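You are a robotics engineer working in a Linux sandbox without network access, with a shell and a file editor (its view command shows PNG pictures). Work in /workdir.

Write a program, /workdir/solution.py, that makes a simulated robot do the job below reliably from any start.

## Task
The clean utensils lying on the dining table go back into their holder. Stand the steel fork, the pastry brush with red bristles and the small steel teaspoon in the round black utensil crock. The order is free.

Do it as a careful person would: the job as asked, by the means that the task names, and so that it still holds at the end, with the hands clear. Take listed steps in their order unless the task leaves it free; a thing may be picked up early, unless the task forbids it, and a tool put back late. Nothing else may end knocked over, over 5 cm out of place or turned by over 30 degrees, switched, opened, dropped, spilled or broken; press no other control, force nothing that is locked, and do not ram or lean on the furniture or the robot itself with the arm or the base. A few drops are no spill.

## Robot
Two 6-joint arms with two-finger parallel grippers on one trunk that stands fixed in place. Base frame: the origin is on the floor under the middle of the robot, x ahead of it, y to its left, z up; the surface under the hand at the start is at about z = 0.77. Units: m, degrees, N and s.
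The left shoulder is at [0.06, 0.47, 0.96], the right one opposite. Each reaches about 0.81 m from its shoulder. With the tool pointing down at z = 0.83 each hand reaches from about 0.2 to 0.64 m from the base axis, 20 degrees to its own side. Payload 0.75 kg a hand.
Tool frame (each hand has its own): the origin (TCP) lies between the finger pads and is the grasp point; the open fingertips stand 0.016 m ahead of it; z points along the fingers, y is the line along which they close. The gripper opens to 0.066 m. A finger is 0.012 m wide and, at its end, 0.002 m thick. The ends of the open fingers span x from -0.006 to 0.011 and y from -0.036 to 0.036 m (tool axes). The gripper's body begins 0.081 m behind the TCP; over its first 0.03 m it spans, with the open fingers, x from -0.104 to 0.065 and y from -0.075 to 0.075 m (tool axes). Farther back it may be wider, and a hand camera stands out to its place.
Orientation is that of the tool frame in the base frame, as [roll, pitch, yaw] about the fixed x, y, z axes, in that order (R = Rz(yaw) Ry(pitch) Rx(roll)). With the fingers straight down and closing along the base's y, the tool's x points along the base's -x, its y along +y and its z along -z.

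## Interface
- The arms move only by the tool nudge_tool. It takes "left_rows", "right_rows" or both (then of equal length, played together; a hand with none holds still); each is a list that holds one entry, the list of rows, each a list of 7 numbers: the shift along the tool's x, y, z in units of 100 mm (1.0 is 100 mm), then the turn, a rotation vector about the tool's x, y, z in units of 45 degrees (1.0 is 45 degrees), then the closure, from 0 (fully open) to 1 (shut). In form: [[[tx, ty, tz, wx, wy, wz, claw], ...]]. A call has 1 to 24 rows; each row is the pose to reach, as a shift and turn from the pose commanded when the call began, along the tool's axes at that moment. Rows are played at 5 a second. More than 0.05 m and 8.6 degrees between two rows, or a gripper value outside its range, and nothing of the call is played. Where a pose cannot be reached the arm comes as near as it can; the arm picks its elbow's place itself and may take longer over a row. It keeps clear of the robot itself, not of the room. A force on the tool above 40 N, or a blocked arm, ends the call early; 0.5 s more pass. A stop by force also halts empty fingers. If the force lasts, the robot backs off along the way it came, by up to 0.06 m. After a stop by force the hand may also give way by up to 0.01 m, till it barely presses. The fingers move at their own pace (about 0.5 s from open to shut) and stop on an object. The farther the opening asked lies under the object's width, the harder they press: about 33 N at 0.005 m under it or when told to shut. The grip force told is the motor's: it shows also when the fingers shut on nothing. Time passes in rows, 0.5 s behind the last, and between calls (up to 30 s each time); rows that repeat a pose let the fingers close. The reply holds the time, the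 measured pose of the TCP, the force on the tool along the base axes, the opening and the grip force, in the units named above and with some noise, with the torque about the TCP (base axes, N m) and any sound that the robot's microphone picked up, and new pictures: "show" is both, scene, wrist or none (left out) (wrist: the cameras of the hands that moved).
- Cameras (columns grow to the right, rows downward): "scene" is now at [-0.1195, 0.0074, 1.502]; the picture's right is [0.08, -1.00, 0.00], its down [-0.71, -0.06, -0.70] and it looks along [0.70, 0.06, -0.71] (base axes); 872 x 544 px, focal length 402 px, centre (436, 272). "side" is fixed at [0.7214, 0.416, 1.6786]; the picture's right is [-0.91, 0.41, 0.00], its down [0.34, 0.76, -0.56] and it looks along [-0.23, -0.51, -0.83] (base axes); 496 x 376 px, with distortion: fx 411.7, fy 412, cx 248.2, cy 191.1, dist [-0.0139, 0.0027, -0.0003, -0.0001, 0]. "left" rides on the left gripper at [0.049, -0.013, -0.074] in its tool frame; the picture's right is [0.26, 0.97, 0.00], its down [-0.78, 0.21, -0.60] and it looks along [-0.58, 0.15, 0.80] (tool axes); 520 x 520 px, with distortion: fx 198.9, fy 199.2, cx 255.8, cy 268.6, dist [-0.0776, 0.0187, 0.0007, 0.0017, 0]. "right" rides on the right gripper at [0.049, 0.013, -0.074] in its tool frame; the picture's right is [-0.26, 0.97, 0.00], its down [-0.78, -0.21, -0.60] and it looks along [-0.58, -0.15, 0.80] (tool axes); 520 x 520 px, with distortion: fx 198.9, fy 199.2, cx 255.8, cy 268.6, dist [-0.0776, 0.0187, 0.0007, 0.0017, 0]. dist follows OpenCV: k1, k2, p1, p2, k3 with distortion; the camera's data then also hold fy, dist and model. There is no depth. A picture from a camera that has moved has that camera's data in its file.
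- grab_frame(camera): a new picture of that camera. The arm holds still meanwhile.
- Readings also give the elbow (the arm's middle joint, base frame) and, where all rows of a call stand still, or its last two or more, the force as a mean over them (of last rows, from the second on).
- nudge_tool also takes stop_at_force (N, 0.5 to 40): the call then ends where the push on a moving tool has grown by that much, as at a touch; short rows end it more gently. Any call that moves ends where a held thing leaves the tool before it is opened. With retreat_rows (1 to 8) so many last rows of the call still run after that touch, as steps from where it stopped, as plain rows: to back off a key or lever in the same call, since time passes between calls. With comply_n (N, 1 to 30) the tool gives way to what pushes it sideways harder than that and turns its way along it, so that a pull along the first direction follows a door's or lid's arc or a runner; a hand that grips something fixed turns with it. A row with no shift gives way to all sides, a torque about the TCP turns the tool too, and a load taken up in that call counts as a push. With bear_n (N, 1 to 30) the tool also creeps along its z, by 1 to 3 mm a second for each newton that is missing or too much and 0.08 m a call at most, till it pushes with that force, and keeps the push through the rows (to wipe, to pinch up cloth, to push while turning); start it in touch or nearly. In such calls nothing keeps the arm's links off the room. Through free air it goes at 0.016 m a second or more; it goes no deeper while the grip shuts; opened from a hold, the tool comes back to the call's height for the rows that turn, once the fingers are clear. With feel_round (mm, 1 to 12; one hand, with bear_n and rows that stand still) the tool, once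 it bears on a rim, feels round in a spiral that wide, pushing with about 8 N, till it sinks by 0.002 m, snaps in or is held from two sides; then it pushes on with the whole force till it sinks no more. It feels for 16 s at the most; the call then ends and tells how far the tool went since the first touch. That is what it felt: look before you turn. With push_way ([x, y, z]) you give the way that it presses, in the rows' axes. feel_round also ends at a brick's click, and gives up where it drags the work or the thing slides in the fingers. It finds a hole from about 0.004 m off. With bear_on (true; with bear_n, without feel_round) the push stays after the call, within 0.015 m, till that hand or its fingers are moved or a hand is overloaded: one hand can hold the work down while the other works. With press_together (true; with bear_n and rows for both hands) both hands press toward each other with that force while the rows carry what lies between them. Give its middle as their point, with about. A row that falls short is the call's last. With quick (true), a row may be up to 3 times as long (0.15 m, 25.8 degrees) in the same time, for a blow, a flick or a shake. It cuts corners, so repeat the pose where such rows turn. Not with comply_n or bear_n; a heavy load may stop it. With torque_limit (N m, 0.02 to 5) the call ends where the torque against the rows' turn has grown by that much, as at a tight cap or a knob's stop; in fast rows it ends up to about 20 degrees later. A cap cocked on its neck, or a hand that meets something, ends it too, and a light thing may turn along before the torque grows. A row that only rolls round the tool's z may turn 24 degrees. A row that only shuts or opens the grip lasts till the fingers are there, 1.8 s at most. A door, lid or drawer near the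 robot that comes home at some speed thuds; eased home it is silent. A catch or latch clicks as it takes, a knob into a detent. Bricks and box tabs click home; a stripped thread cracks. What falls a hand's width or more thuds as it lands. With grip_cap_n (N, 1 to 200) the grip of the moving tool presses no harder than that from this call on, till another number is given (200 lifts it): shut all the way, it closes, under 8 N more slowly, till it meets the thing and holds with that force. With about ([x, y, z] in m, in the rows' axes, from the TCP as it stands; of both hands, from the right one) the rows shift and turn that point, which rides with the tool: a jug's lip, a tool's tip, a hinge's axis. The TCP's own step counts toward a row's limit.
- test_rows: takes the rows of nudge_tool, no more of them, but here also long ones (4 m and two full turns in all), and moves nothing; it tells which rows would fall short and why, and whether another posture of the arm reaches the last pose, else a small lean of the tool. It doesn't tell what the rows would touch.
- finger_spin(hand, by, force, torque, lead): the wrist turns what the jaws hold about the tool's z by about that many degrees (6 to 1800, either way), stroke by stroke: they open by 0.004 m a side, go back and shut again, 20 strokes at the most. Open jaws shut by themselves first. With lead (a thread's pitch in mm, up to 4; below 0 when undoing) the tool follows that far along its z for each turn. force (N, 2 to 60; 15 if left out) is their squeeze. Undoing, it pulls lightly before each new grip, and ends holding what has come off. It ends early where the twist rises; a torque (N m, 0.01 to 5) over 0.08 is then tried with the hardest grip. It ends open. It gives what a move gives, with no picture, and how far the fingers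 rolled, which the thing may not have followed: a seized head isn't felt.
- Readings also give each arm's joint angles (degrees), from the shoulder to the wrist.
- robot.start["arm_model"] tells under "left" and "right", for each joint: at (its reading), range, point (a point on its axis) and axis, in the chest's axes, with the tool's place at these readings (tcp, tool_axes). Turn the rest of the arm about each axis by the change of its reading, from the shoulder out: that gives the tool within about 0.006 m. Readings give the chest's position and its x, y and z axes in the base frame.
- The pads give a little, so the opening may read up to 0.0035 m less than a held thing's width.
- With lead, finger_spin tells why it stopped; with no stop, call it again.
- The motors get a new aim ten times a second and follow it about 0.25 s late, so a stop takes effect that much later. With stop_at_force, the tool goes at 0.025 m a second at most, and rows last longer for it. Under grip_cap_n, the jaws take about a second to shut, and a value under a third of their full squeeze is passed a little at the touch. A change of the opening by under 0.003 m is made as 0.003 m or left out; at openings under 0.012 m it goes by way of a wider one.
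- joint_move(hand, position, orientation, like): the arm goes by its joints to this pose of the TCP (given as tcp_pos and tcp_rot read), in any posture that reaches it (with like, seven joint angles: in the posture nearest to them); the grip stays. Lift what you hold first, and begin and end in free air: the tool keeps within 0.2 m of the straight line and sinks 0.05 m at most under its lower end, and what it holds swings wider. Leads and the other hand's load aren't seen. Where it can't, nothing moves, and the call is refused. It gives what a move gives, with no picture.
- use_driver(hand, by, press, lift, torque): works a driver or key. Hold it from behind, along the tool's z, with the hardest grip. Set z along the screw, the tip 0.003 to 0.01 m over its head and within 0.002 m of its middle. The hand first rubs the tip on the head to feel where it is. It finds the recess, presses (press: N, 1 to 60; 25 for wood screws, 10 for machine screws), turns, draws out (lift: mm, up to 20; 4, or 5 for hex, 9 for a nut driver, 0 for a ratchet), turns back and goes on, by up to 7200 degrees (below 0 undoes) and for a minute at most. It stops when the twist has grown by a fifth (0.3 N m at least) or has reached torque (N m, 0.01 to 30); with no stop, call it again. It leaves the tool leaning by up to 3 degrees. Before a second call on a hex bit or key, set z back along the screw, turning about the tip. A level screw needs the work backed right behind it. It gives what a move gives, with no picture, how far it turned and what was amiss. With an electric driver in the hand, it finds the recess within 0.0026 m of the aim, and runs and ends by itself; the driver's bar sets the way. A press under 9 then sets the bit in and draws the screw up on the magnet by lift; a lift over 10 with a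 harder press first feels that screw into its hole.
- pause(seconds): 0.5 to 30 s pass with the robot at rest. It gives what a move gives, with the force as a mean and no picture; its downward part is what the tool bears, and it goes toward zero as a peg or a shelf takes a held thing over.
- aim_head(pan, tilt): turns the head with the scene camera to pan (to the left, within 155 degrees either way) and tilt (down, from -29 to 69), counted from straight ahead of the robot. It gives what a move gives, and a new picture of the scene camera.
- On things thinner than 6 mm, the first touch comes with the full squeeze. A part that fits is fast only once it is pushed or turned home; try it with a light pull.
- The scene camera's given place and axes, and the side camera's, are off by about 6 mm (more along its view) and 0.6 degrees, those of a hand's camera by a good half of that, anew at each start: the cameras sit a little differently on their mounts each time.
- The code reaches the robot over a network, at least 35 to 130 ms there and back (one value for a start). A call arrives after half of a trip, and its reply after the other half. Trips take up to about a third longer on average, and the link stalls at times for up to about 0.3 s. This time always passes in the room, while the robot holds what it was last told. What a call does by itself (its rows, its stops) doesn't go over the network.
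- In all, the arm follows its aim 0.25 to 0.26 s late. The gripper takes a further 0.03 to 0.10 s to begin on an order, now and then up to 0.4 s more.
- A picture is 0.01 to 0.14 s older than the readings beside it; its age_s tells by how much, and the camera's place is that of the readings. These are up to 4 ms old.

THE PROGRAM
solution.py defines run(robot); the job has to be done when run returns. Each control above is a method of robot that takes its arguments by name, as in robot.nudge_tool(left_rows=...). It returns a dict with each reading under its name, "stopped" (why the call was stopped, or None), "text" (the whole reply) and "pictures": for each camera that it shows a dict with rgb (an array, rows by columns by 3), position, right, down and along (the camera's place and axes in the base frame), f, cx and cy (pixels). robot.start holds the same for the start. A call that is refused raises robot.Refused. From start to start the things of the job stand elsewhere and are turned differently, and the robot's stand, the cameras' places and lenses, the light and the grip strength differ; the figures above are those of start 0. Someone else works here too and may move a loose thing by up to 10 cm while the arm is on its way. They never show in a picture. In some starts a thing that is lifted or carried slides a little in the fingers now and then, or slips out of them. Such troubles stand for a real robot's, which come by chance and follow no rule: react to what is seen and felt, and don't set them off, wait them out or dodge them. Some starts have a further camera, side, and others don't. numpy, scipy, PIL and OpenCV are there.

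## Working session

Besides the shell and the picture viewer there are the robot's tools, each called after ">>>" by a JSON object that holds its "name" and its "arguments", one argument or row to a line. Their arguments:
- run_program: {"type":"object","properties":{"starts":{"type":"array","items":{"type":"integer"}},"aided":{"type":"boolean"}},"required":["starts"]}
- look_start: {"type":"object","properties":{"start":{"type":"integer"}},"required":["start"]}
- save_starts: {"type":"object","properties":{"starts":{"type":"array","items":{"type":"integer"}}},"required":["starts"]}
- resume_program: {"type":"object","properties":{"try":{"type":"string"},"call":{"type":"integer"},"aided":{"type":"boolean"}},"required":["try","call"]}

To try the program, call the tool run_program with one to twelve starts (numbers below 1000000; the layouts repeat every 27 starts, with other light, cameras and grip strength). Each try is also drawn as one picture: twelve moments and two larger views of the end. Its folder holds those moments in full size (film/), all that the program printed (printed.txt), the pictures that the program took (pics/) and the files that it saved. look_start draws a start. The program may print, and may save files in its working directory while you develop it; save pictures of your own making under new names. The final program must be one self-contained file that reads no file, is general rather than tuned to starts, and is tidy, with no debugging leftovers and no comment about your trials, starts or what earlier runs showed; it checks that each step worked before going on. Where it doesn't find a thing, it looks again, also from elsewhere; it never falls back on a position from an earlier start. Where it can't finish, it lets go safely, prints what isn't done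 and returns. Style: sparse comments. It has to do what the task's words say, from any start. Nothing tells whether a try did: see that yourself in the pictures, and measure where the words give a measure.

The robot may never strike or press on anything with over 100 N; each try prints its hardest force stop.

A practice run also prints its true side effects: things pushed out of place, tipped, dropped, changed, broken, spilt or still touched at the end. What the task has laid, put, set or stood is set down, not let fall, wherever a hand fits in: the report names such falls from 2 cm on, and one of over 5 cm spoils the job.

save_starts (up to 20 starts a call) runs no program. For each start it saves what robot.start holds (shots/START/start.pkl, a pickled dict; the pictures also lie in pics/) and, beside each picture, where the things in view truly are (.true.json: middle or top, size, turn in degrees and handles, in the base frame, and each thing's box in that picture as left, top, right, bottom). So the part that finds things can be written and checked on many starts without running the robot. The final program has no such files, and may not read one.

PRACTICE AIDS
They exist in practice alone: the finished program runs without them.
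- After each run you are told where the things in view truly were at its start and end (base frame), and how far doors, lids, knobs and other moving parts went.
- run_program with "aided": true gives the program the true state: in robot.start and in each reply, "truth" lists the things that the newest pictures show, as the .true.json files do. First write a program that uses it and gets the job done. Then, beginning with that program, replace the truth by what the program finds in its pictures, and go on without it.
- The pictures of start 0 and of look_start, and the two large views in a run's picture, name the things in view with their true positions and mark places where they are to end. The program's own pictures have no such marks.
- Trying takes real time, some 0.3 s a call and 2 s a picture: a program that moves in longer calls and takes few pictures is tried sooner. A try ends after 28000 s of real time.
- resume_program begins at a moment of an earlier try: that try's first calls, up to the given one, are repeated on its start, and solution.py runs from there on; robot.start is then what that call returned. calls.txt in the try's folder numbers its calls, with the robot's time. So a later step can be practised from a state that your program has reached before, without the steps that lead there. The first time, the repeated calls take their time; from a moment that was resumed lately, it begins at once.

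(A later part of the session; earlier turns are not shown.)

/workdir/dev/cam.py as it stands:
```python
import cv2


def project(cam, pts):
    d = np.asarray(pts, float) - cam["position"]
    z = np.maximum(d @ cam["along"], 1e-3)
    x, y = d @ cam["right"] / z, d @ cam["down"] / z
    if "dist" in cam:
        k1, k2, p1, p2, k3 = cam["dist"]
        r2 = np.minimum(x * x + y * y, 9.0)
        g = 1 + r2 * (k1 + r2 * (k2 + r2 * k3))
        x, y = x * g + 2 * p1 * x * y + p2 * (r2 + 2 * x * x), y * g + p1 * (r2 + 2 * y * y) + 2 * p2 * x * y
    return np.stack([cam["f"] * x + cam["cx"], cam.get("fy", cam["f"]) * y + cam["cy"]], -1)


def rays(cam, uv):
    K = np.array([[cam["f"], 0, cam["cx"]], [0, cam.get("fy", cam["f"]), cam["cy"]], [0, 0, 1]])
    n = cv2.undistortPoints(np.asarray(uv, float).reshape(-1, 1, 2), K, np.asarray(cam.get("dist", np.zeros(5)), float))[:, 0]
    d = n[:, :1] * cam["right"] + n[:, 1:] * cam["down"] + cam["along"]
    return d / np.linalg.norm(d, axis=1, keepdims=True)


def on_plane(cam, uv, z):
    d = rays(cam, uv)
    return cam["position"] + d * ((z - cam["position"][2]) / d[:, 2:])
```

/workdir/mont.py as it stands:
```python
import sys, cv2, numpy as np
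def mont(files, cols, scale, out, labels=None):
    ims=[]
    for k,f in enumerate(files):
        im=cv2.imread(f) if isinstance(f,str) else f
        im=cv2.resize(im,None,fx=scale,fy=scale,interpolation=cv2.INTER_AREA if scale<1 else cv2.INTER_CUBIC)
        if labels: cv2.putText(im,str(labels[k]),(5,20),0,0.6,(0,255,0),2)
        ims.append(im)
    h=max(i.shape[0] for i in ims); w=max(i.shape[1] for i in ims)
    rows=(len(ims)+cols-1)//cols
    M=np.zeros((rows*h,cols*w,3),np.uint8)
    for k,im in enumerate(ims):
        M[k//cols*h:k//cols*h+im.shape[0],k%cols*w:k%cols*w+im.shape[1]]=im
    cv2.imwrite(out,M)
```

>>> {"name": "run_program", "arguments": {
  "starts": [1,2,3,4,5,6,7,8,10,11,12,13],
  "aided": true
}}

```text
start 1: the program ran to its end; ended at 5 s after 4 calls; force stops 0; side effects: none; picture: runs/010_start1/film.png
truly, at the start (base frame, m): teaspoon middle [0.563, 0.194, 0.772], turned 0.0 degrees; utensil crock middle [0.695, -0.258, 0.855], turned 123.0 degrees; pastry brush middle [0.618, 0.058, 0.776], turned -180.0 degrees; fork middle [0.458, -0.103, 0.772], turned 177.0 degrees
truly, at the end (base frame, m): teaspoon middle [0.563, 0.194, 0.772], turned 0.0 degrees; utensil crock middle [0.695, -0.258, 0.855], turned 123.0 degrees; pastry brush middle [0.618, 0.058, 0.776], turned -180.0 degrees; fork middle [0.458, -0.103, 0.772], turned 177.0 degrees
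left [0.2727, 0.4486, 1.1265] [5.8, -25.2, 0.0, 101.8, 0.0, 104.6, 5.6] 1.9
right [0.2733, -0.4489, 1.1264] [5.6, -24.9, 0.0, 101.7, 0.1, 104.7, 5.5] 3.8
dict_keys(['stopped', 'text', 'clock', 'left_tcp_pos', 'left_tcp_rot', 'left_wrist_force', 'left_torque', 'left_width', 'left_grip_force', 'left_joint angles', 'left_elbow', 'right_tcp_pos', 'right_tcp_rot', 'right_wrist_force', 'right_torque', 'right_width', 'right_grip_force', 'right_joint angles', 'right_elbow', 'chest position', 'chest axes', 'head pan, tilt', 'truth', 'pictures'])

start 2: the program ran to its end; ended at 5 s after 4 calls; force stops 0; side effects: none; picture: runs/010_start2/film.png
truly, at the start (base frame, m): teaspoon middle [0.43, 0.147, 0.772], turned 123.0 degrees; utensil crock middle [0.772, -0.229, 0.855], turned 94.0 degrees; pastry brush middle [0.622, 0.093, 0.776], turned 38.0 degrees; fork middle [0.503, -0.083, 0.772], turned 159.0 degrees
truly, at the end (base frame, m): teaspoon middle [0.43, 0.147, 0.772], turned 123.0 degrees; utensil crock middle [0.772, -0.229, 0.855], turned 94.0 degrees; pastry brush middle [0.622, 0.093, 0.776], turned 38.0 degrees; fork middle [0.503, -0.083, 0.772], turned 159.0 degrees
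left [0.2734, 0.4487, 1.1261] [5.5, -25.0, 0.0, 101.7, 0.2, 104.7, 5.5] 1.8
right [0.2729, -0.4485, 1.1265] [5.8, -25.0, 0.0, 101.7, 0.0, 104.8, 5.5] 3.7
dict_keys(['stopped', 'text', 'clock', 'left_tcp_pos', 'left_tcp_rot', 'left_wrist_force', 'left_torque', 'left_width', 'left_grip_force', 'left_joint angles', 'left_elbow', 'right_tcp_pos', 'right_tcp_rot', 'right_wrist_force', 'right_torque', 'right_width', 'right_grip_force', 'right_joint angles', 'right_elbow', 'chest position', 'chest axes', 'head pan, tilt', 'truth', 'pictures'])

start 3: the program ran to its end; ended at 5 s after 4 calls; force stops 0; side effects: none; picture: runs/010_start3/film.png
truly, at the start (base frame, m): teaspoon middle [0.576, 0.291, 0.772], turned -2.0 degrees; utensil crock middle [0.647, -0.264, 0.855], turned 171.0 degrees; pastry brush middle [0.488, 0.145, 0.776], turned -37.0 degrees; fork middle [0.617, -0.044, 0.772], turned -154.0 degrees
truly, at the end (base frame, m): teaspoon middle [0.576, 0.291, 0.772], turned -2.0 degrees; utensil crock middle [0.647, -0.264, 0.855], turned 171.0 degrees; pastry brush middle [0.488, 0.145, 0.776], turned -37.0 degrees; fork middle [0.617, -0.044, 0.772], turned -154.0 degrees
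left [0.2731, 0.4485, 1.1264] [5.8, -25.0, 0.0, 101.7, 0.0, 104.7, 5.8] 1.6
right [0.2735, -0.4497, 1.1263] [5.4, -25.1, 0.0, 101.8, 0.1, 104.5, 5.4] 3.5
dict_keys(['stopped', 'text', 'clock', 'left_tcp_pos', 'left_tcp_rot', 'left_wrist_force', 'left_torque', 'left_width', 'left_grip_force', 'left_joint angles', 'left_elbow', 'right_tcp_pos', 'right_tcp_rot', 'right_wrist_force', 'right_torque', 'right_width', 'right_grip_force', 'right_joint angles', 'right_elbow', 'chest position', 'chest axes', 'head pan, tilt', 'truth', 'pictures'])

start 4: the program ran to its end; ended at 5 s after 4 calls; force stops 0; side effects: none; picture: runs/010_start4/film.png
truly, at the start (base frame, m): teaspoon middle [0.434, 0.233, 0.772], turned 73.0 degrees; utensil crock middle [0.609, -0.21, 0.855], turned -169.0 degrees; pastry brush middle [0.406, 0.087, 0.776], turned 167.0 degrees; fork middle [0.379, -0.147, 0.772], turned -148.0 degrees
truly, at the end (base frame, m): teaspoon middle [0.434, 0.233, 0.772], turned 73.0 degrees; utensil crock middle [0.609, -0.21, 0.855], turned -169.0 degrees; pastry brush middle [0.406, 0.087, 0.776], turned 167.0 degrees; fork middle [0.379, -0.147, 0.772], turned -148.0 degrees
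left [0.2731, 0.4485, 1.1264] [5.7, -25.2, 0.0, 101.8, 0.1, 104.5, 5.8] 1.9
right [0.2729, -0.4487, 1.1266] [5.7, -25.2, 0.0, 101.8, 0.0, 104.6, 5.8] 3.8
dict_keys(['stopped', 'text', 'clock', 'left_tcp_pos', 'left_tcp_rot', 'left_wrist_force', 'left_torque', 'left_width', 'left_grip_force', 'left_joint angles', 'left_elbow', 'right_tcp_pos', 'right_tcp_rot', 'right_wrist_force', 'right_torque', 'right_width', 'right_grip_force', 'right_joint angles', 'right_elbow', 'chest position', 'chest axes', 'head pan, tilt', 'truth', 'pictures'])

start 5: the program ran to its end; ended at 5 s after 4 calls; force stops 0; side effects: none; picture: runs/010_start5/film.png
truly, at the start (base frame, m): teaspoon middle [0.657, 0.367, 0.772], turned -102.0 degrees; utensil crock middle [0.595, -0.196, 0.855], turned 104.0 degrees; pastry brush middle [0.434, 0.228, 0.776], turned 75.0 degrees; fork middle [0.639, 0.117, 0.772], turned -152.0 degrees
truly, at the end (base frame, m): teaspoon middle [0.657, 0.367, 0.772], turned -102.0 degrees; utensil crock middle [0.595, -0.196, 0.855], turned 104.0 degrees; pastry brush middle [0.434, 0.228, 0.776], turned 75.0 degrees; fork middle [0.639, 0.117, 0.772], turned -152.0 degrees
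left [0.2729, 0.4486, 1.1268] [5.8, -25.2, 0.0, 101.8, -0.1, 104.6, 5.7] 1.7
right [0.2734, -0.4487, 1.1265] [5.7, -25.1, 0.0, 101.7, 0.1, 104.6, 5.6] 3.8
dict_keys(['stopped', 'text', 'clock', 'left_tcp_pos', 'left_tcp_rot', 'left_wrist_force', 'left_torque', 'left_width', 'left_grip_force', 'left_joint angles', 'left_elbow', 'right_tcp_pos', 'right_tcp_rot', 'right_wrist_force', 'right_torque', 'right_width', 'right_grip_force', 'right_joint angles', 'right_elbow', 'chest position', 'chest axes', 'head pan, tilt', 'truth', 'pictures'])

start 6: the program ran to its end; ended at 5 s after 4 calls; force stops 0; side effects: none; picture: runs/010_start6/film.png
truly, at the start (base frame, m): teaspoon middle [0.658, 0.212, 0.772], turned -67.0 degrees; utensil crock middle [0.723, -0.258, 0.855], turned -31.0 degrees; pastry brush middle [0.621, 0.066, 0.776], turned 160.0 degrees; fork middle [0.415, -0.026, 0.772], turned 86.0 degrees
truly, at the end (base frame, m): teaspoon middle [0.658, 0.212, 0.772], turned -67.0 degrees; utensil crock middle [0.723, -0.258, 0.855], turned -31.0 degrees; pastry brush middle [0.621, 0.066, 0.776], turned 160.0 degrees; fork middle [0.415, -0.026, 0.772], turned 86.0 degrees
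left [0.2736, 0.4484, 1.1262] [5.8, -25.1, 0.0, 101.8, 0.0, 104.5, 5.8] 1.9
right [0.2728, -0.4484, 1.1271] [5.7, -25.2, 0.0, 101.7, 0.1, 104.7, 5.9] 3.7
dict_keys(['stopped', 'text', 'clock', 'left_tcp_pos', 'left_tcp_rot', 'left_wrist_force', 'left_torque', 'left_width', 'left_grip_force', 'left_joint angles', 'left_elbow', 'right_tcp_pos', 'right_tcp_rot', 'right_wrist_force', 'right_torque', 'right_width', 'right_grip_force', 'right_joint angles', 'right_elbow', 'chest position', 'chest axes', 'head pan, tilt', 'truth', 'pictures'])

start 7: the program ran to its end; ended at 5 s after 4 calls; force stops 0; side effects: none; picture: runs/010_start7/film.png
truly, at the start (base frame, m): teaspoon middle [0.501, 0.113, 0.772], turned 125.0 degrees; utensil crock middle [0.617, -0.31, 0.855], turned -102.0 degrees; pastry brush middle [0.551, 0.009, 0.776], turned 176.0 degrees; fork middle [0.47, -0.109, 0.772], turned -25.0 degrees
truly, at the end (base frame, m): teaspoon middle [0.501, 0.113, 0.772], turned 125.0 degrees; utensil crock middle [0.617, -0.31, 0.855], turned -102.0 degrees; pastry brush middle [0.551, 0.009, 0.776], turned 176.0 degrees; fork middle [0.47, -0.109, 0.772], turned -25.0 degrees
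left [0.273, 0.4486, 1.1266] [5.6, -25.1, 0.0, 101.7, 0.2, 104.6, 5.4] 1.9
right [0.2731, -0.448, 1.1265] [5.8, -25.0, 0.0, 101.7, 0.1, 104.7, 5.8] 3.7
dict_keys(['stopped', 'text', 'clock', 'left_tcp_pos', 'left_tcp_rot', 'left_wrist_force', 'left_torque', 'left_width', 'left_grip_force', 'left_joint angles', 'left_elbow', 'right_tcp_pos', 'right_tcp_rot', 'right_wrist_force', 'right_torque', 'right_width', 'right_grip_force', 'right_joint angles', 'right_elbow', 'chest position', 'chest axes', 'head pan, tilt', 'truth', 'pictures'])

start 8: the program ran to its end; ended at 5 s after 4 calls; force stops 0; side effects: none; picture: runs/010_start8/film.png
truly, at the start (base frame, m): teaspoon middle [0.579, 0.228, 0.772], turned -16.0 degrees; utensil crock middle [0.69, -0.077, 0.855], turned -67.0 degrees; pastry brush middle [0.551, 0.075, 0.776], turned -96.0 degrees; fork middle [0.457, -0.088, 0.772], turned 96.0 degrees
truly, at the end (base frame, m): teaspoon middle [0.579, 0.228, 0.772], turned -16.0 degrees; utensil crock middle [0.69, -0.077, 0.855], turned -67.0 degrees; pastry brush middle [0.551, 0.075, 0.776], turned -96.0 degrees; fork middle [0.457, -0.088, 0.772], turned 96.0 degrees
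left [0.2732, 0.4485, 1.1261] [5.6, -24.9, 0.0, 101.7, 0.2, 104.8, 5.3] 1.8
right [0.2738, -0.4489, 1.1272] [5.6, -24.9, 0.0, 101.6, 0.0, 104.7, 5.6] 3.8
dict_keys(['stopped', 'text', 'clock', 'left_tcp_pos', 'left_tcp_rot', 'left_wrist_force', 'left_torque', 'left_width', 'left_grip_force', 'left_joint angles', 'left_elbow', 'right_tcp_pos', 'right_tcp_rot', 'right_wrist_force', 'right_torque', 'right_width', 'right_grip_force', 'right_joint angles', 'right_elbow', 'chest position', 'chest axes', 'head pan, tilt', 'truth', 'pictures'])

start 10: the program ran to its end; ended at 5 s after 4 calls; force stops 0; side effects: none; picture: runs/010_start10/film.png
truly, at the start (base frame, m): teaspoon middle [0.479, 0.272, 0.772], turned 56.0 degrees; utensil crock middle [0.529, -0.232, 0.855], turned -11.0 degrees; pastry brush middle [0.558, 0.084, 0.776], turned 64.0 degrees; fork middle [0.437, -0.064, 0.772], turned 10.0 degrees
truly, at the end (base frame, m): teaspoon middle [0.479, 0.272, 0.772], turned 56.0 degrees; utensil crock middle [0.529, -0.232, 0.855], turned -11.0 degrees; pastry brush middle [0.558, 0.084, 0.776], turned 64.0 degrees; fork middle [0.437, -0.064, 0.772], turned 10.0 degrees
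left [0.2741, 0.448, 1.1271] [5.7, -25.0, 0.0, 101.6, 0.1, 104.6, 5.5] 1.7
right [0.2726, -0.4482, 1.1263] [5.7, -25.0, 0.0, 101.7, 0.2, 104.8, 5.6] 3.5
dict_keys(['stopped', 'text', 'clock', 'left_tcp_pos', 'left_tcp_rot', 'left_wrist_force', 'left_torque', 'left_width', 'left_grip_force', 'left_joint angles', 'left_elbow', 'right_tcp_pos', 'right_tcp_rot', 'right_wrist_force', 'right_torque', 'right_width', 'right_grip_force', 'right_joint angles', 'right_elbow', 'chest position', 'chest axes', 'head pan, tilt', 'truth', 'pictures'])

start 11: the program ran to its end; ended at 5 s after 4 calls; force stops 0; side effects: none; picture: runs/010_start11/film.png
truly, at the start (base frame, m): teaspoon middle [0.409, 0.139, 0.772], turned -172.0 degrees; utensil crock middle [0.457, -0.147, 0.855], turned -90.0 degrees; pastry brush middle [0.442, 0.055, 0.776], turned -2.0 degrees; fork middle [0.46, -0.017, 0.772], turned 177.0 degrees
truly, at the end (base frame, m): teaspoon middle [0.409, 0.139, 0.772], turned -172.0 degrees; utensil crock middle [0.457, -0.147, 0.855], turned -90.0 degrees; pastry brush middle [0.442, 0.055, 0.776], turned -2.0 degrees; fork middle [0.46, -0.017, 0.772], turned 177.0 degrees
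left [0.2733, 0.4487, 1.1256] [5.7, -25.0, 0.0, 101.8, 0.0, 104.5, 5.9] 1.8
right [0.2736, -0.4488, 1.1259] [5.6, -25.0, 0.0, 101.8, 0.0, 104.6, 5.6] 3.7
dict_keys(['stopped', 'text', 'clock', 'left_tcp_pos', 'left_tcp_rot', 'left_wrist_force', 'left_torque', 'left_width', 'left_grip_force', 'left_joint angles', 'left_elbow', 'right_tcp_pos', 'right_tcp_rot', 'right_wrist_force', 'right_torque', 'right_width', 'right_grip_force', 'right_joint angles', 'right_elbow', 'chest position', 'chest axes', 'head pan, tilt', 'truth', 'pictures'])

start 12: the program ran to its end; ended at 5 s after 4 calls; force stops 0; side effects: none; picture: runs/010_start12/film.png
truly, at the start (base frame, m): teaspoon middle [0.686, 0.251, 0.772], turned 55.0 degrees; utensil crock middle [0.613, -0.056, 0.855], turned 168.0 degrees; pastry brush middle [0.49, 0.214, 0.776], turned -27.0 degrees; fork middle [0.41, 0.118, 0.772], turned -176.0 degrees
truly, at the end (base frame, m): teaspoon middle [0.686, 0.251, 0.772], turned 55.0 degrees; utensil crock middle [0.613, -0.056, 0.855], turned 168.0 degrees; pastry brush middle [0.49, 0.214, 0.776], turned -27.0 degrees; fork middle [0.41, 0.118, 0.772], turned -176.0 degrees
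left [0.2728, 0.4484, 1.1265] [5.9, -25.2, 0.0, 101.8, 0.0, 104.6, 5.8] 1.7
right [0.2736, -0.4489, 1.1262] [5.7, -25.1, 0.0, 101.8, -0.1, 104.4, 5.6] 3.8
dict_keys(['stopped', 'text', 'clock', 'left_tcp_pos', 'left_tcp_rot', 'left_wrist_force', 'left_torque', 'left_width', 'left_grip_force', 'left_joint angles', 'left_elbow', 'right_tcp_pos', 'right_tcp_rot', 'right_wrist_force', 'right_torque', 'right_width', 'right_grip_force', 'right_joint angles', 'right_elbow', 'chest position', 'chest axes', 'head pan, tilt', 'truth', 'pictures'])

start 13: the program ran to its end; ended at 5 s after 4 calls; force stops 0; side effects: none; picture: runs/010_start13/film.png
truly, at the start (base frame, m): teaspoon middle [0.545, 0.216, 0.772], turned 21.0 degrees; utensil crock middle [0.594, -0.265, 0.855], turned 123.0 degrees; pastry brush middle [0.648, 0.107, 0.776], turned -161.0 degrees; fork middle [0.608, -0.063, 0.772], turned -153.0 degrees
truly, at the end (base frame, m): teaspoon middle [0.545, 0.216, 0.772], turned 21.0 degrees; utensil crock middle [0.594, -0.265, 0.855], turned 123.0 degrees; pastry brush middle [0.648, 0.107, 0.776], turned -161.0 degrees; fork middle [0.608, -0.063, 0.772], turned -153.0 degrees
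left [0.2734, 0.449, 1.1267] [5.6, -25.1, 0.0, 101.7, 0.1, 104.6, 5.4] 1.9
right [0.2726, -0.4487, 1.1259] [5.8, -25.1, 0.0, 101.9, 0.0, 104.6, 5.5] 3.7
dict_keys(['stopped', 'text', 'clock', 'left_tcp_pos', 'left_tcp_rot', 'left_wrist_force', 'left_torque', 'left_width', 'left_grip_force', 'left_joint angles', 'left_elbow', 'right_tcp_pos', 'right_tcp_rot', 'right_wrist_force', 'right_torque', 'right_width', 'right_grip_force', 'right_joint angles', 'right_elbow', 'chest position', 'chest axes', 'head pan, tilt', 'truth', 'pictures'])
```

```bash
cd /workdir; ls runs; ls runs/*_start1/ runs/*_start1/pics
```

```text
003_start0
004_start9
005_start9
006_start9
007_start9
008_start9
009_start9
010_start1
010_start10
010_start11
010_start12
010_start13
010_start2
010_start3
010_start4
010_start5
010_start6
010_start7
010_start8
runs/010_start1/:
calls.txt
film
film.png
pics
printed.txt
solution.py
truth.pkl

runs/010_start1/pics:
000_left.json
000_left.png
000_right.json
000_right.png
000_scene.json
000_scene.png
000_side.json
000_side.png
003_scene.json
003_scene.png
004_side.json
004_side.png
```

```bash
cd /workdir; cat > dev/data.py <<'EOF'
import json, glob, pickle, cv2, numpy as np
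def load(f):
    c = json.load(open(f[:-4] + ".json"))
    c = {k: (np.array(v) if isinstance(v, list) else v) for k, v in c.items()}
    c["rgb"] = cv2.imread(f)[..., ::-1].copy()
    return c
def layout(n):
    T = {}
    for f in glob.glob(f'/workdir/shots/{n % 27}/pics/*.true.json'):
        for t in json.load(open(f))['things']: T[t['name']] = t
    return T
EOF
cat > tmp/r1.py <<'EOF'
import sys; sys.path[:0]=['/workdir','/workdir/dev']
import numpy as np
from data import *
import cam as C; C.np=np
from mont import mont
ims=[];lab=[]
for n in [1,2,3,4,5,6,7,8,10,11,12,13]:
    c=load(f'runs/010_start{n}/pics/003_scene.png')
    X,Y=np.meshgrid(np.arange(1.0,0.2,-0.002),np.arange(0.6,-0.6,-0.002),indexing='ij')
    uv=C.project(c,np.stack([X,Y,0*X+0.772],-1)).astype(np.float32)
    ims.append(cv2.remap(c['rgb'],uv[...,0],uv[...,1],cv2.INTER_CUBIC)[...,::-1].copy());lab.append(n)
mont(ims,3,1.0,'tmp/m.png',lab)
EOF
python3 tmp/r1.py
```

```text
(no output)
```

View /workdir/tmp/m.png

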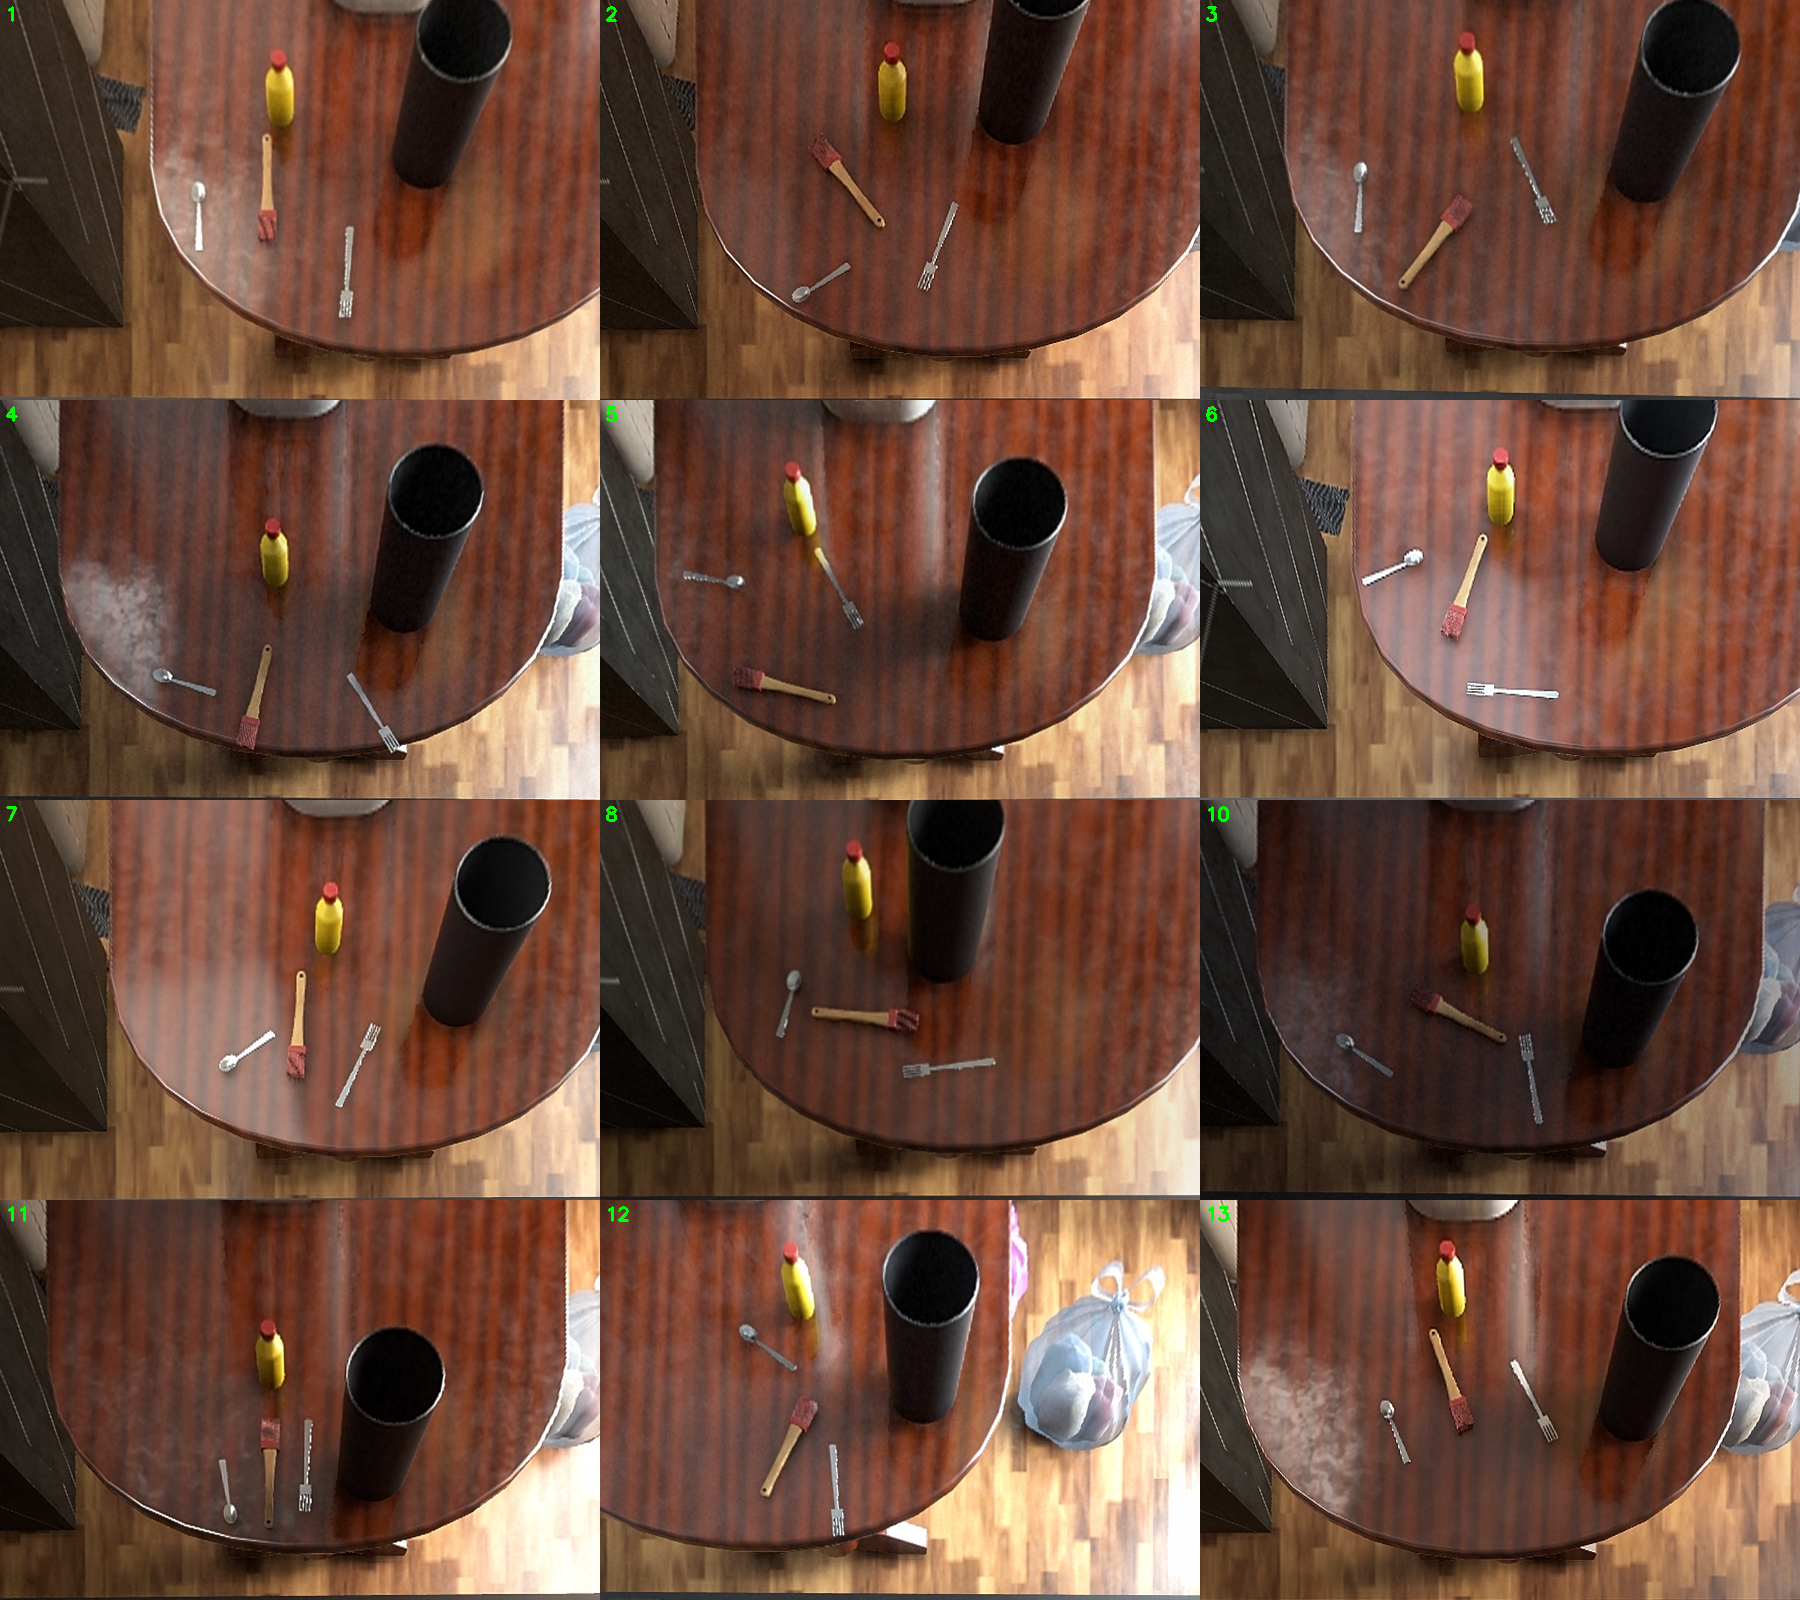

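```bash
mkdir -p /workdir/src; cd /workdir; cat > src/a_geometry.py <<'EOF'
"""Stand the teaspoon, the fork and the pastry brush in the utensil crock.

A pose is [x, y, z, heading, tilt, lean]: the pinch point between the fingertips, the bearing of
the plane between the jaws, the fingers' forward tilt in that plane and the plane's sideways lean.
"""
import itertools
from collections import namedtuple

import cv2
import numpy as np
from scipy import ndimage, optimize
from scipy.spatial.transform import Rotation

DEG = np.pi / 180
TABLE, FLOOR, RIM = 0.77, 0.777, 0.94
CROCK_TOP, CROCK_BASE, WALL = 0.075, 0.063, 0.005
BOTTLE_RADIUS, BOTTLE_TOP = 0.028, TABLE + 0.10

# inset: from the handle's end to the grip for standing; balance: to the grip for a level carry;
# lane: the foot's place in the crock, away from the arm and to its left.
Kind = namedtuple("Kind", "length width inset balance lane")
KINDS = {
    "teaspoon": Kind(0.130, 0.020, 0.011, 0.055, (-0.005, 0.0)),
    "fork": Kind(0.180, 0.027, 0.016, 0.085, (0.012, 0.030)),
    "pastry brush": Kind(0.206, 0.036, 0.022, 0.100, (0.012, -0.028)),
}

SIDE = {"right": 1.0, "left": -1.0}
UPPER, FORE, WRIST, PINCH = np.array([0.06, 0.0, 0.30]), 0.30, 0.20, 0.014
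REACH = 0.597
JOINT_LOW = np.array([-170, -100, 5, -165, 14, -168]) * DEG
JOINT_HIGH = np.array([170, 100, 170, 165, 122, 168]) * DEG
FULL_OPENING, GRASP_OPENING, RELEASE_OPENING = 0.066, 0.032, 0.022
UP = np.array([0, 0, 1.0, 0, 0, 0])


class Trouble(Exception):
    """A step did not go as planned."""


def turn(axis, angle):
    i, j = (axis + 1) % 3, (axis + 2) % 3
    R = np.zeros(np.shape(angle) + (3, 3))
    R[..., axis, axis] = 1
    R[..., i, i] = R[..., j, j] = np.cos(angle)
    R[..., j, i], R[..., i, j] = np.sin(angle), -np.sin(angle)
    return R


def unit(angle):
    return np.stack([np.cos(angle), np.sin(angle)], -1)


def wrap(angle):
    return (angle + np.pi) % (2 * np.pi) - np.pi


def norm(v):
    return np.linalg.norm(v, axis=-1)


def grid(*axes):
    return [a.ravel() for a in np.meshgrid(*axes, indexing="ij")]


def poses(xy, z, heading, tilt, lean=0.0):
    return np.stack(np.broadcast_arrays(xy[..., 0], xy[..., 1], z, heading, tilt, lean), -1)


def shoulder(hand):
    return np.array([0.06, -0.47 * SIDE[hand], 0.96])


def bearing(hand, xy):
    d = xy - shoulder(hand)[:2]
    return np.arctan2(d[..., 1], d[..., 0])


def tool_axes(pose):
    return turn(2, pose[..., 3]) @ turn(0, pose[..., 5]) @ turn(1, np.pi - pose[..., 4])


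def wrist_offset(hand, pose):
    return pose[..., :3] - (WRIST + PINCH) * tool_axes(pose)[..., 2] - shoulder(hand)


def forward(hand, q):
    """The TCP, the tool's axes and the elbow at these joint angles."""
    s = SIDE[hand]
    upper = turn(2, s * q[..., 0]) @ turn(1, q[..., 1])
    fore = upper @ turn(1, q[..., 2])
    R = fore @ turn(2, s * q[..., 3]) @ turn(1, q[..., 4]) @ turn(2, s * q[..., 5])
    elbow = shoulder(hand) + upper @ UPPER
    return elbow + FORE * fore[..., 2] + WRIST * R[..., 2], R, elbow


def inverse(hand, pose):
    """Joint angles for the pose; one that lies too far out is drawn in level towards the shoulder."""
    s, w, upper = SIDE[hand], wrist_offset(hand, pose), norm(UPPER)
    out = np.minimum(norm(w[..., :2]), np.sqrt(np.maximum(REACH ** 2 - w[..., 2] ** 2, 0.01)))
    bend = np.arccos(np.clip((out ** 2 + w[..., 2] ** 2 - upper ** 2 - FORE ** 2) / (2 * upper * FORE), -1, 1))
    waist = np.arctan2(w[..., 1], w[..., 0])
    slope = np.arctan2(out, w[..., 2]) - np.arctan2(FORE * np.sin(bend), upper + FORE * np.cos(bend))
    lift = slope - np.arctan2(UPPER[0], UPPER[2])
    M = np.swapaxes(turn(2, waist) @ turn(1, slope + bend), -1, -2) @ tool_axes(pose)
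    return np.stack([s * waist, lift, slope + bend - lift, s * np.arctan2(M[..., 1, 2], M[..., 0, 2]),
                     np.arccos(np.clip(M[..., 2, 2], -1, 1)), s * np.arctan2(M[..., 2, 1], -M[..., 2, 0])], -1)


def in_range(q, margin=0.0):
    return np.all((q > JOINT_LOW + margin) & (q < JOINT_HIGH - margin), -1)


def reachable(hand, pose, spare=0.0):
    return (norm(wrist_offset(hand, pose)) <= REACH - spare) & in_range(inverse(hand, pose), 4 * DEG)


def pose_at(hand, q):
    tcp, R, _ = forward(hand, q)
    heading, lean = np.arctan2(-R[0, 1], R[1, 1]), np.arcsin(R[2, 1])
    fingers = (turn(2, heading) @ turn(0, lean)).T @ R[:, 2]
    return np.array([*(tcp + PINCH * R[:, 2]), heading, np.arctan2(fingers[0], -fingers[2]), lean])


def glide(hand, knots):
    """Joint path through the poses, turning the way that the wrist's range allows."""
    knots = np.array(knots)
    outward = bearing(hand, knots[:, :2])
    knots[:, 3] = outward + wrap(knots[:, 3] - outward)
    steps = np.abs(np.diff(knots, axis=0)) / [0.01, 0.01, 0.01, 3 * DEG, 3 * DEG, 3 * DEG]
    legs = [np.linspace(a, b, int(n) + 3)[1:] for a, b, n in zip(knots, knots[1:], steps.max(1))]
    return inverse(hand, np.vstack([knots[:1], *legs]))


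def smooth(path):
    return in_range(path, -3 * DEG).all() and np.abs(np.diff(path, axis=0)).max() < 20 * DEG


def hull_points(opening, fine=False):
    """Points on the fingers and the gripper's body, in the tool frame."""
    z = np.linspace(0.016, -0.08, 20 if fine else 6)
    half = np.interp(-z, [-0.016, 0.051], [0.006, 0.027])
    thick = np.interp(-z, [-0.016, 0.051], [0.002, 0.028])
    parts = [np.column_stack([a * half, b * (opening / 2 + c * thick), z])
             for a, b, c in itertools.product((-1, 1), (-1, 1), (0, 1) if fine else (1,))]
    blocks = [((-0.03, -0.075, -0.111), (0.03, 0.075, -0.08)), ((0.038, -0.026, -0.09), (0.065, 0.026, -0.066)),
              ((-0.11, -0.025, -0.137), (-0.06, 0.025, -0.088)), ((-0.04, -0.035, -0.23), (0.04, 0.035, -0.11))]
    for low, high in blocks:
        spans = [np.linspace(a, b, int((b - a) / (0.012 if fine else 0.05)) + 2) for a, b in zip(low, high)]
        parts.append(np.column_stack(grid(*spans)))
    return np.vstack(parts)


def load_points(pose, direction, near, far):
    """Points along a held utensil that runs in this direction through the pinch point, in the tool frame."""
    return [0, 0, PINCH] + np.linspace(near, far, 8)[:, None] * (direction @ tool_axes(pose))


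def placed(hand, q, points):
    tcp, R, _ = forward(hand, q)
    return tcp[..., None, :] + points @ np.swapaxes(R, -1, -2)


def gap_to_cylinder(points, centre, radius, top):
    side, above = norm(points[..., :2] - centre) - radius, points[..., 2] - top
    return np.where((side > 0) & (above > 0), np.hypot(side, above), np.maximum(side, above))


def gap_to_rim(points, centre):
    side = np.abs(norm(points[..., :2] - centre) - CROCK_TOP + WALL / 2) - WALL / 2
    return np.hypot(np.maximum(side, 0), np.maximum(points[..., 2] - RIM, 0))
EOF
cat > tmp/ins.py <<'EOF'
exec(open('/workdir/src/a_geometry.py').read())
H=hull_points(RELEASE_OPENING,True); print(H.shape, hull_points(0.03).shape)
for r in [0.47,0.55,0.6,0.65,0.68,0.70,0.72,0.74,0.755,0.78]:
    c=shoulder('right')[:2]+r*unit(0.4)
    out=[]
    for e in (-0.03,-0.02,-0.01,0,0.01,0.02):
        th,z=grid(np.arange(0,66,2.5)*DEG,np.arange(0.896,0.95,0.002))
        P=poses(c+e*unit(0.4),z,0.4,th)
        ok=reachable('right',P)
        g=gap_to_rim(placed('right',inverse('right',P),H),c).min(-1)
        ok&=g>0.007
        if ok.any():
            k=np.argmin(np.where(ok,z+th*1e-3,9)); out.append(f"e{e*100:+.0f}: th{th[k]/DEG:4.1f} drop{(z[k]-0.896)*1000:3.0f}")
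        else: out.append('      none       ')
    print(r,' | '.join(out))
EOF
python3 tmp/ins.py
```

```text
(1512, 3) (114, 3)
0.47 e-3: th 0.0 drop  0 | e-2: th 0.0 drop  0 | e-1: th 0.0 drop  0 | e+0: th 0.0 drop  0 | e+1: th 0.0 drop  0 | e+2: th 0.0 drop  0
0.55 e-3: th 0.0 drop  0 | e-2: th 0.0 drop  0 | e-1: th 0.0 drop  0 | e+0: th 0.0 drop  0 | e+1: th 0.0 drop  0 | e+2: th 0.0 drop  0
0.6 e-3: th 0.0 drop  0 | e-2: th 2.5 drop  0 | e-1: th 5.0 drop  0 | e+0: th 7.5 drop  0 | e+1: th10.0 drop  0 | e+2: th12.5 drop  0
0.65 e-3: th12.5 drop 14 | e-2: th15.0 drop  6 | e-1: th17.5 drop  0 | e+0: th20.0 drop  0 | e+1: th22.5 drop  0 | e+2: th25.0 drop  6
0.68 e-3: th22.5 drop 24 | e-2: th22.5 drop 14 | e-1: th25.0 drop 10 | e+0: th27.5 drop  6 | e+1: th32.5 drop 12 | e+2: th35.0 drop 22
0.7 e-3: th27.5 drop 30 | e-2: th30.0 drop 24 | e-1: th32.5 drop 20 | e+0: th35.0 drop 16 | e+1: th37.5 drop 18 | e+2: th40.0 drop 28
0.72 e-3: th32.5 drop 32 | e-2: th35.0 drop 28 | e-1: th37.5 drop 26 | e+0: th40.0 drop 22 | e+1: th45.0 drop 26 | e+2: th47.5 drop 38
0.74 e-3: th37.5 drop 36 | e-2: th42.5 drop 36 | e-1: th45.0 drop 32 | e+0: th47.5 drop 32 | e+1: th50.0 drop 32 | e+2: th55.0 drop 52
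0.755 e-3: th42.5 drop 40 | e-2: th45.0 drop 38 | e-1: th50.0 drop 38 | e+0: th52.5 drop 38 | e+1: th57.5 drop 40 |       none       
0.78 e-3: th52.5 drop 46 | e-2: th55.0 drop 46 | e-1: th60.0 drop 46 | e+0: th62.5 drop 48 |       none        |       none       
```

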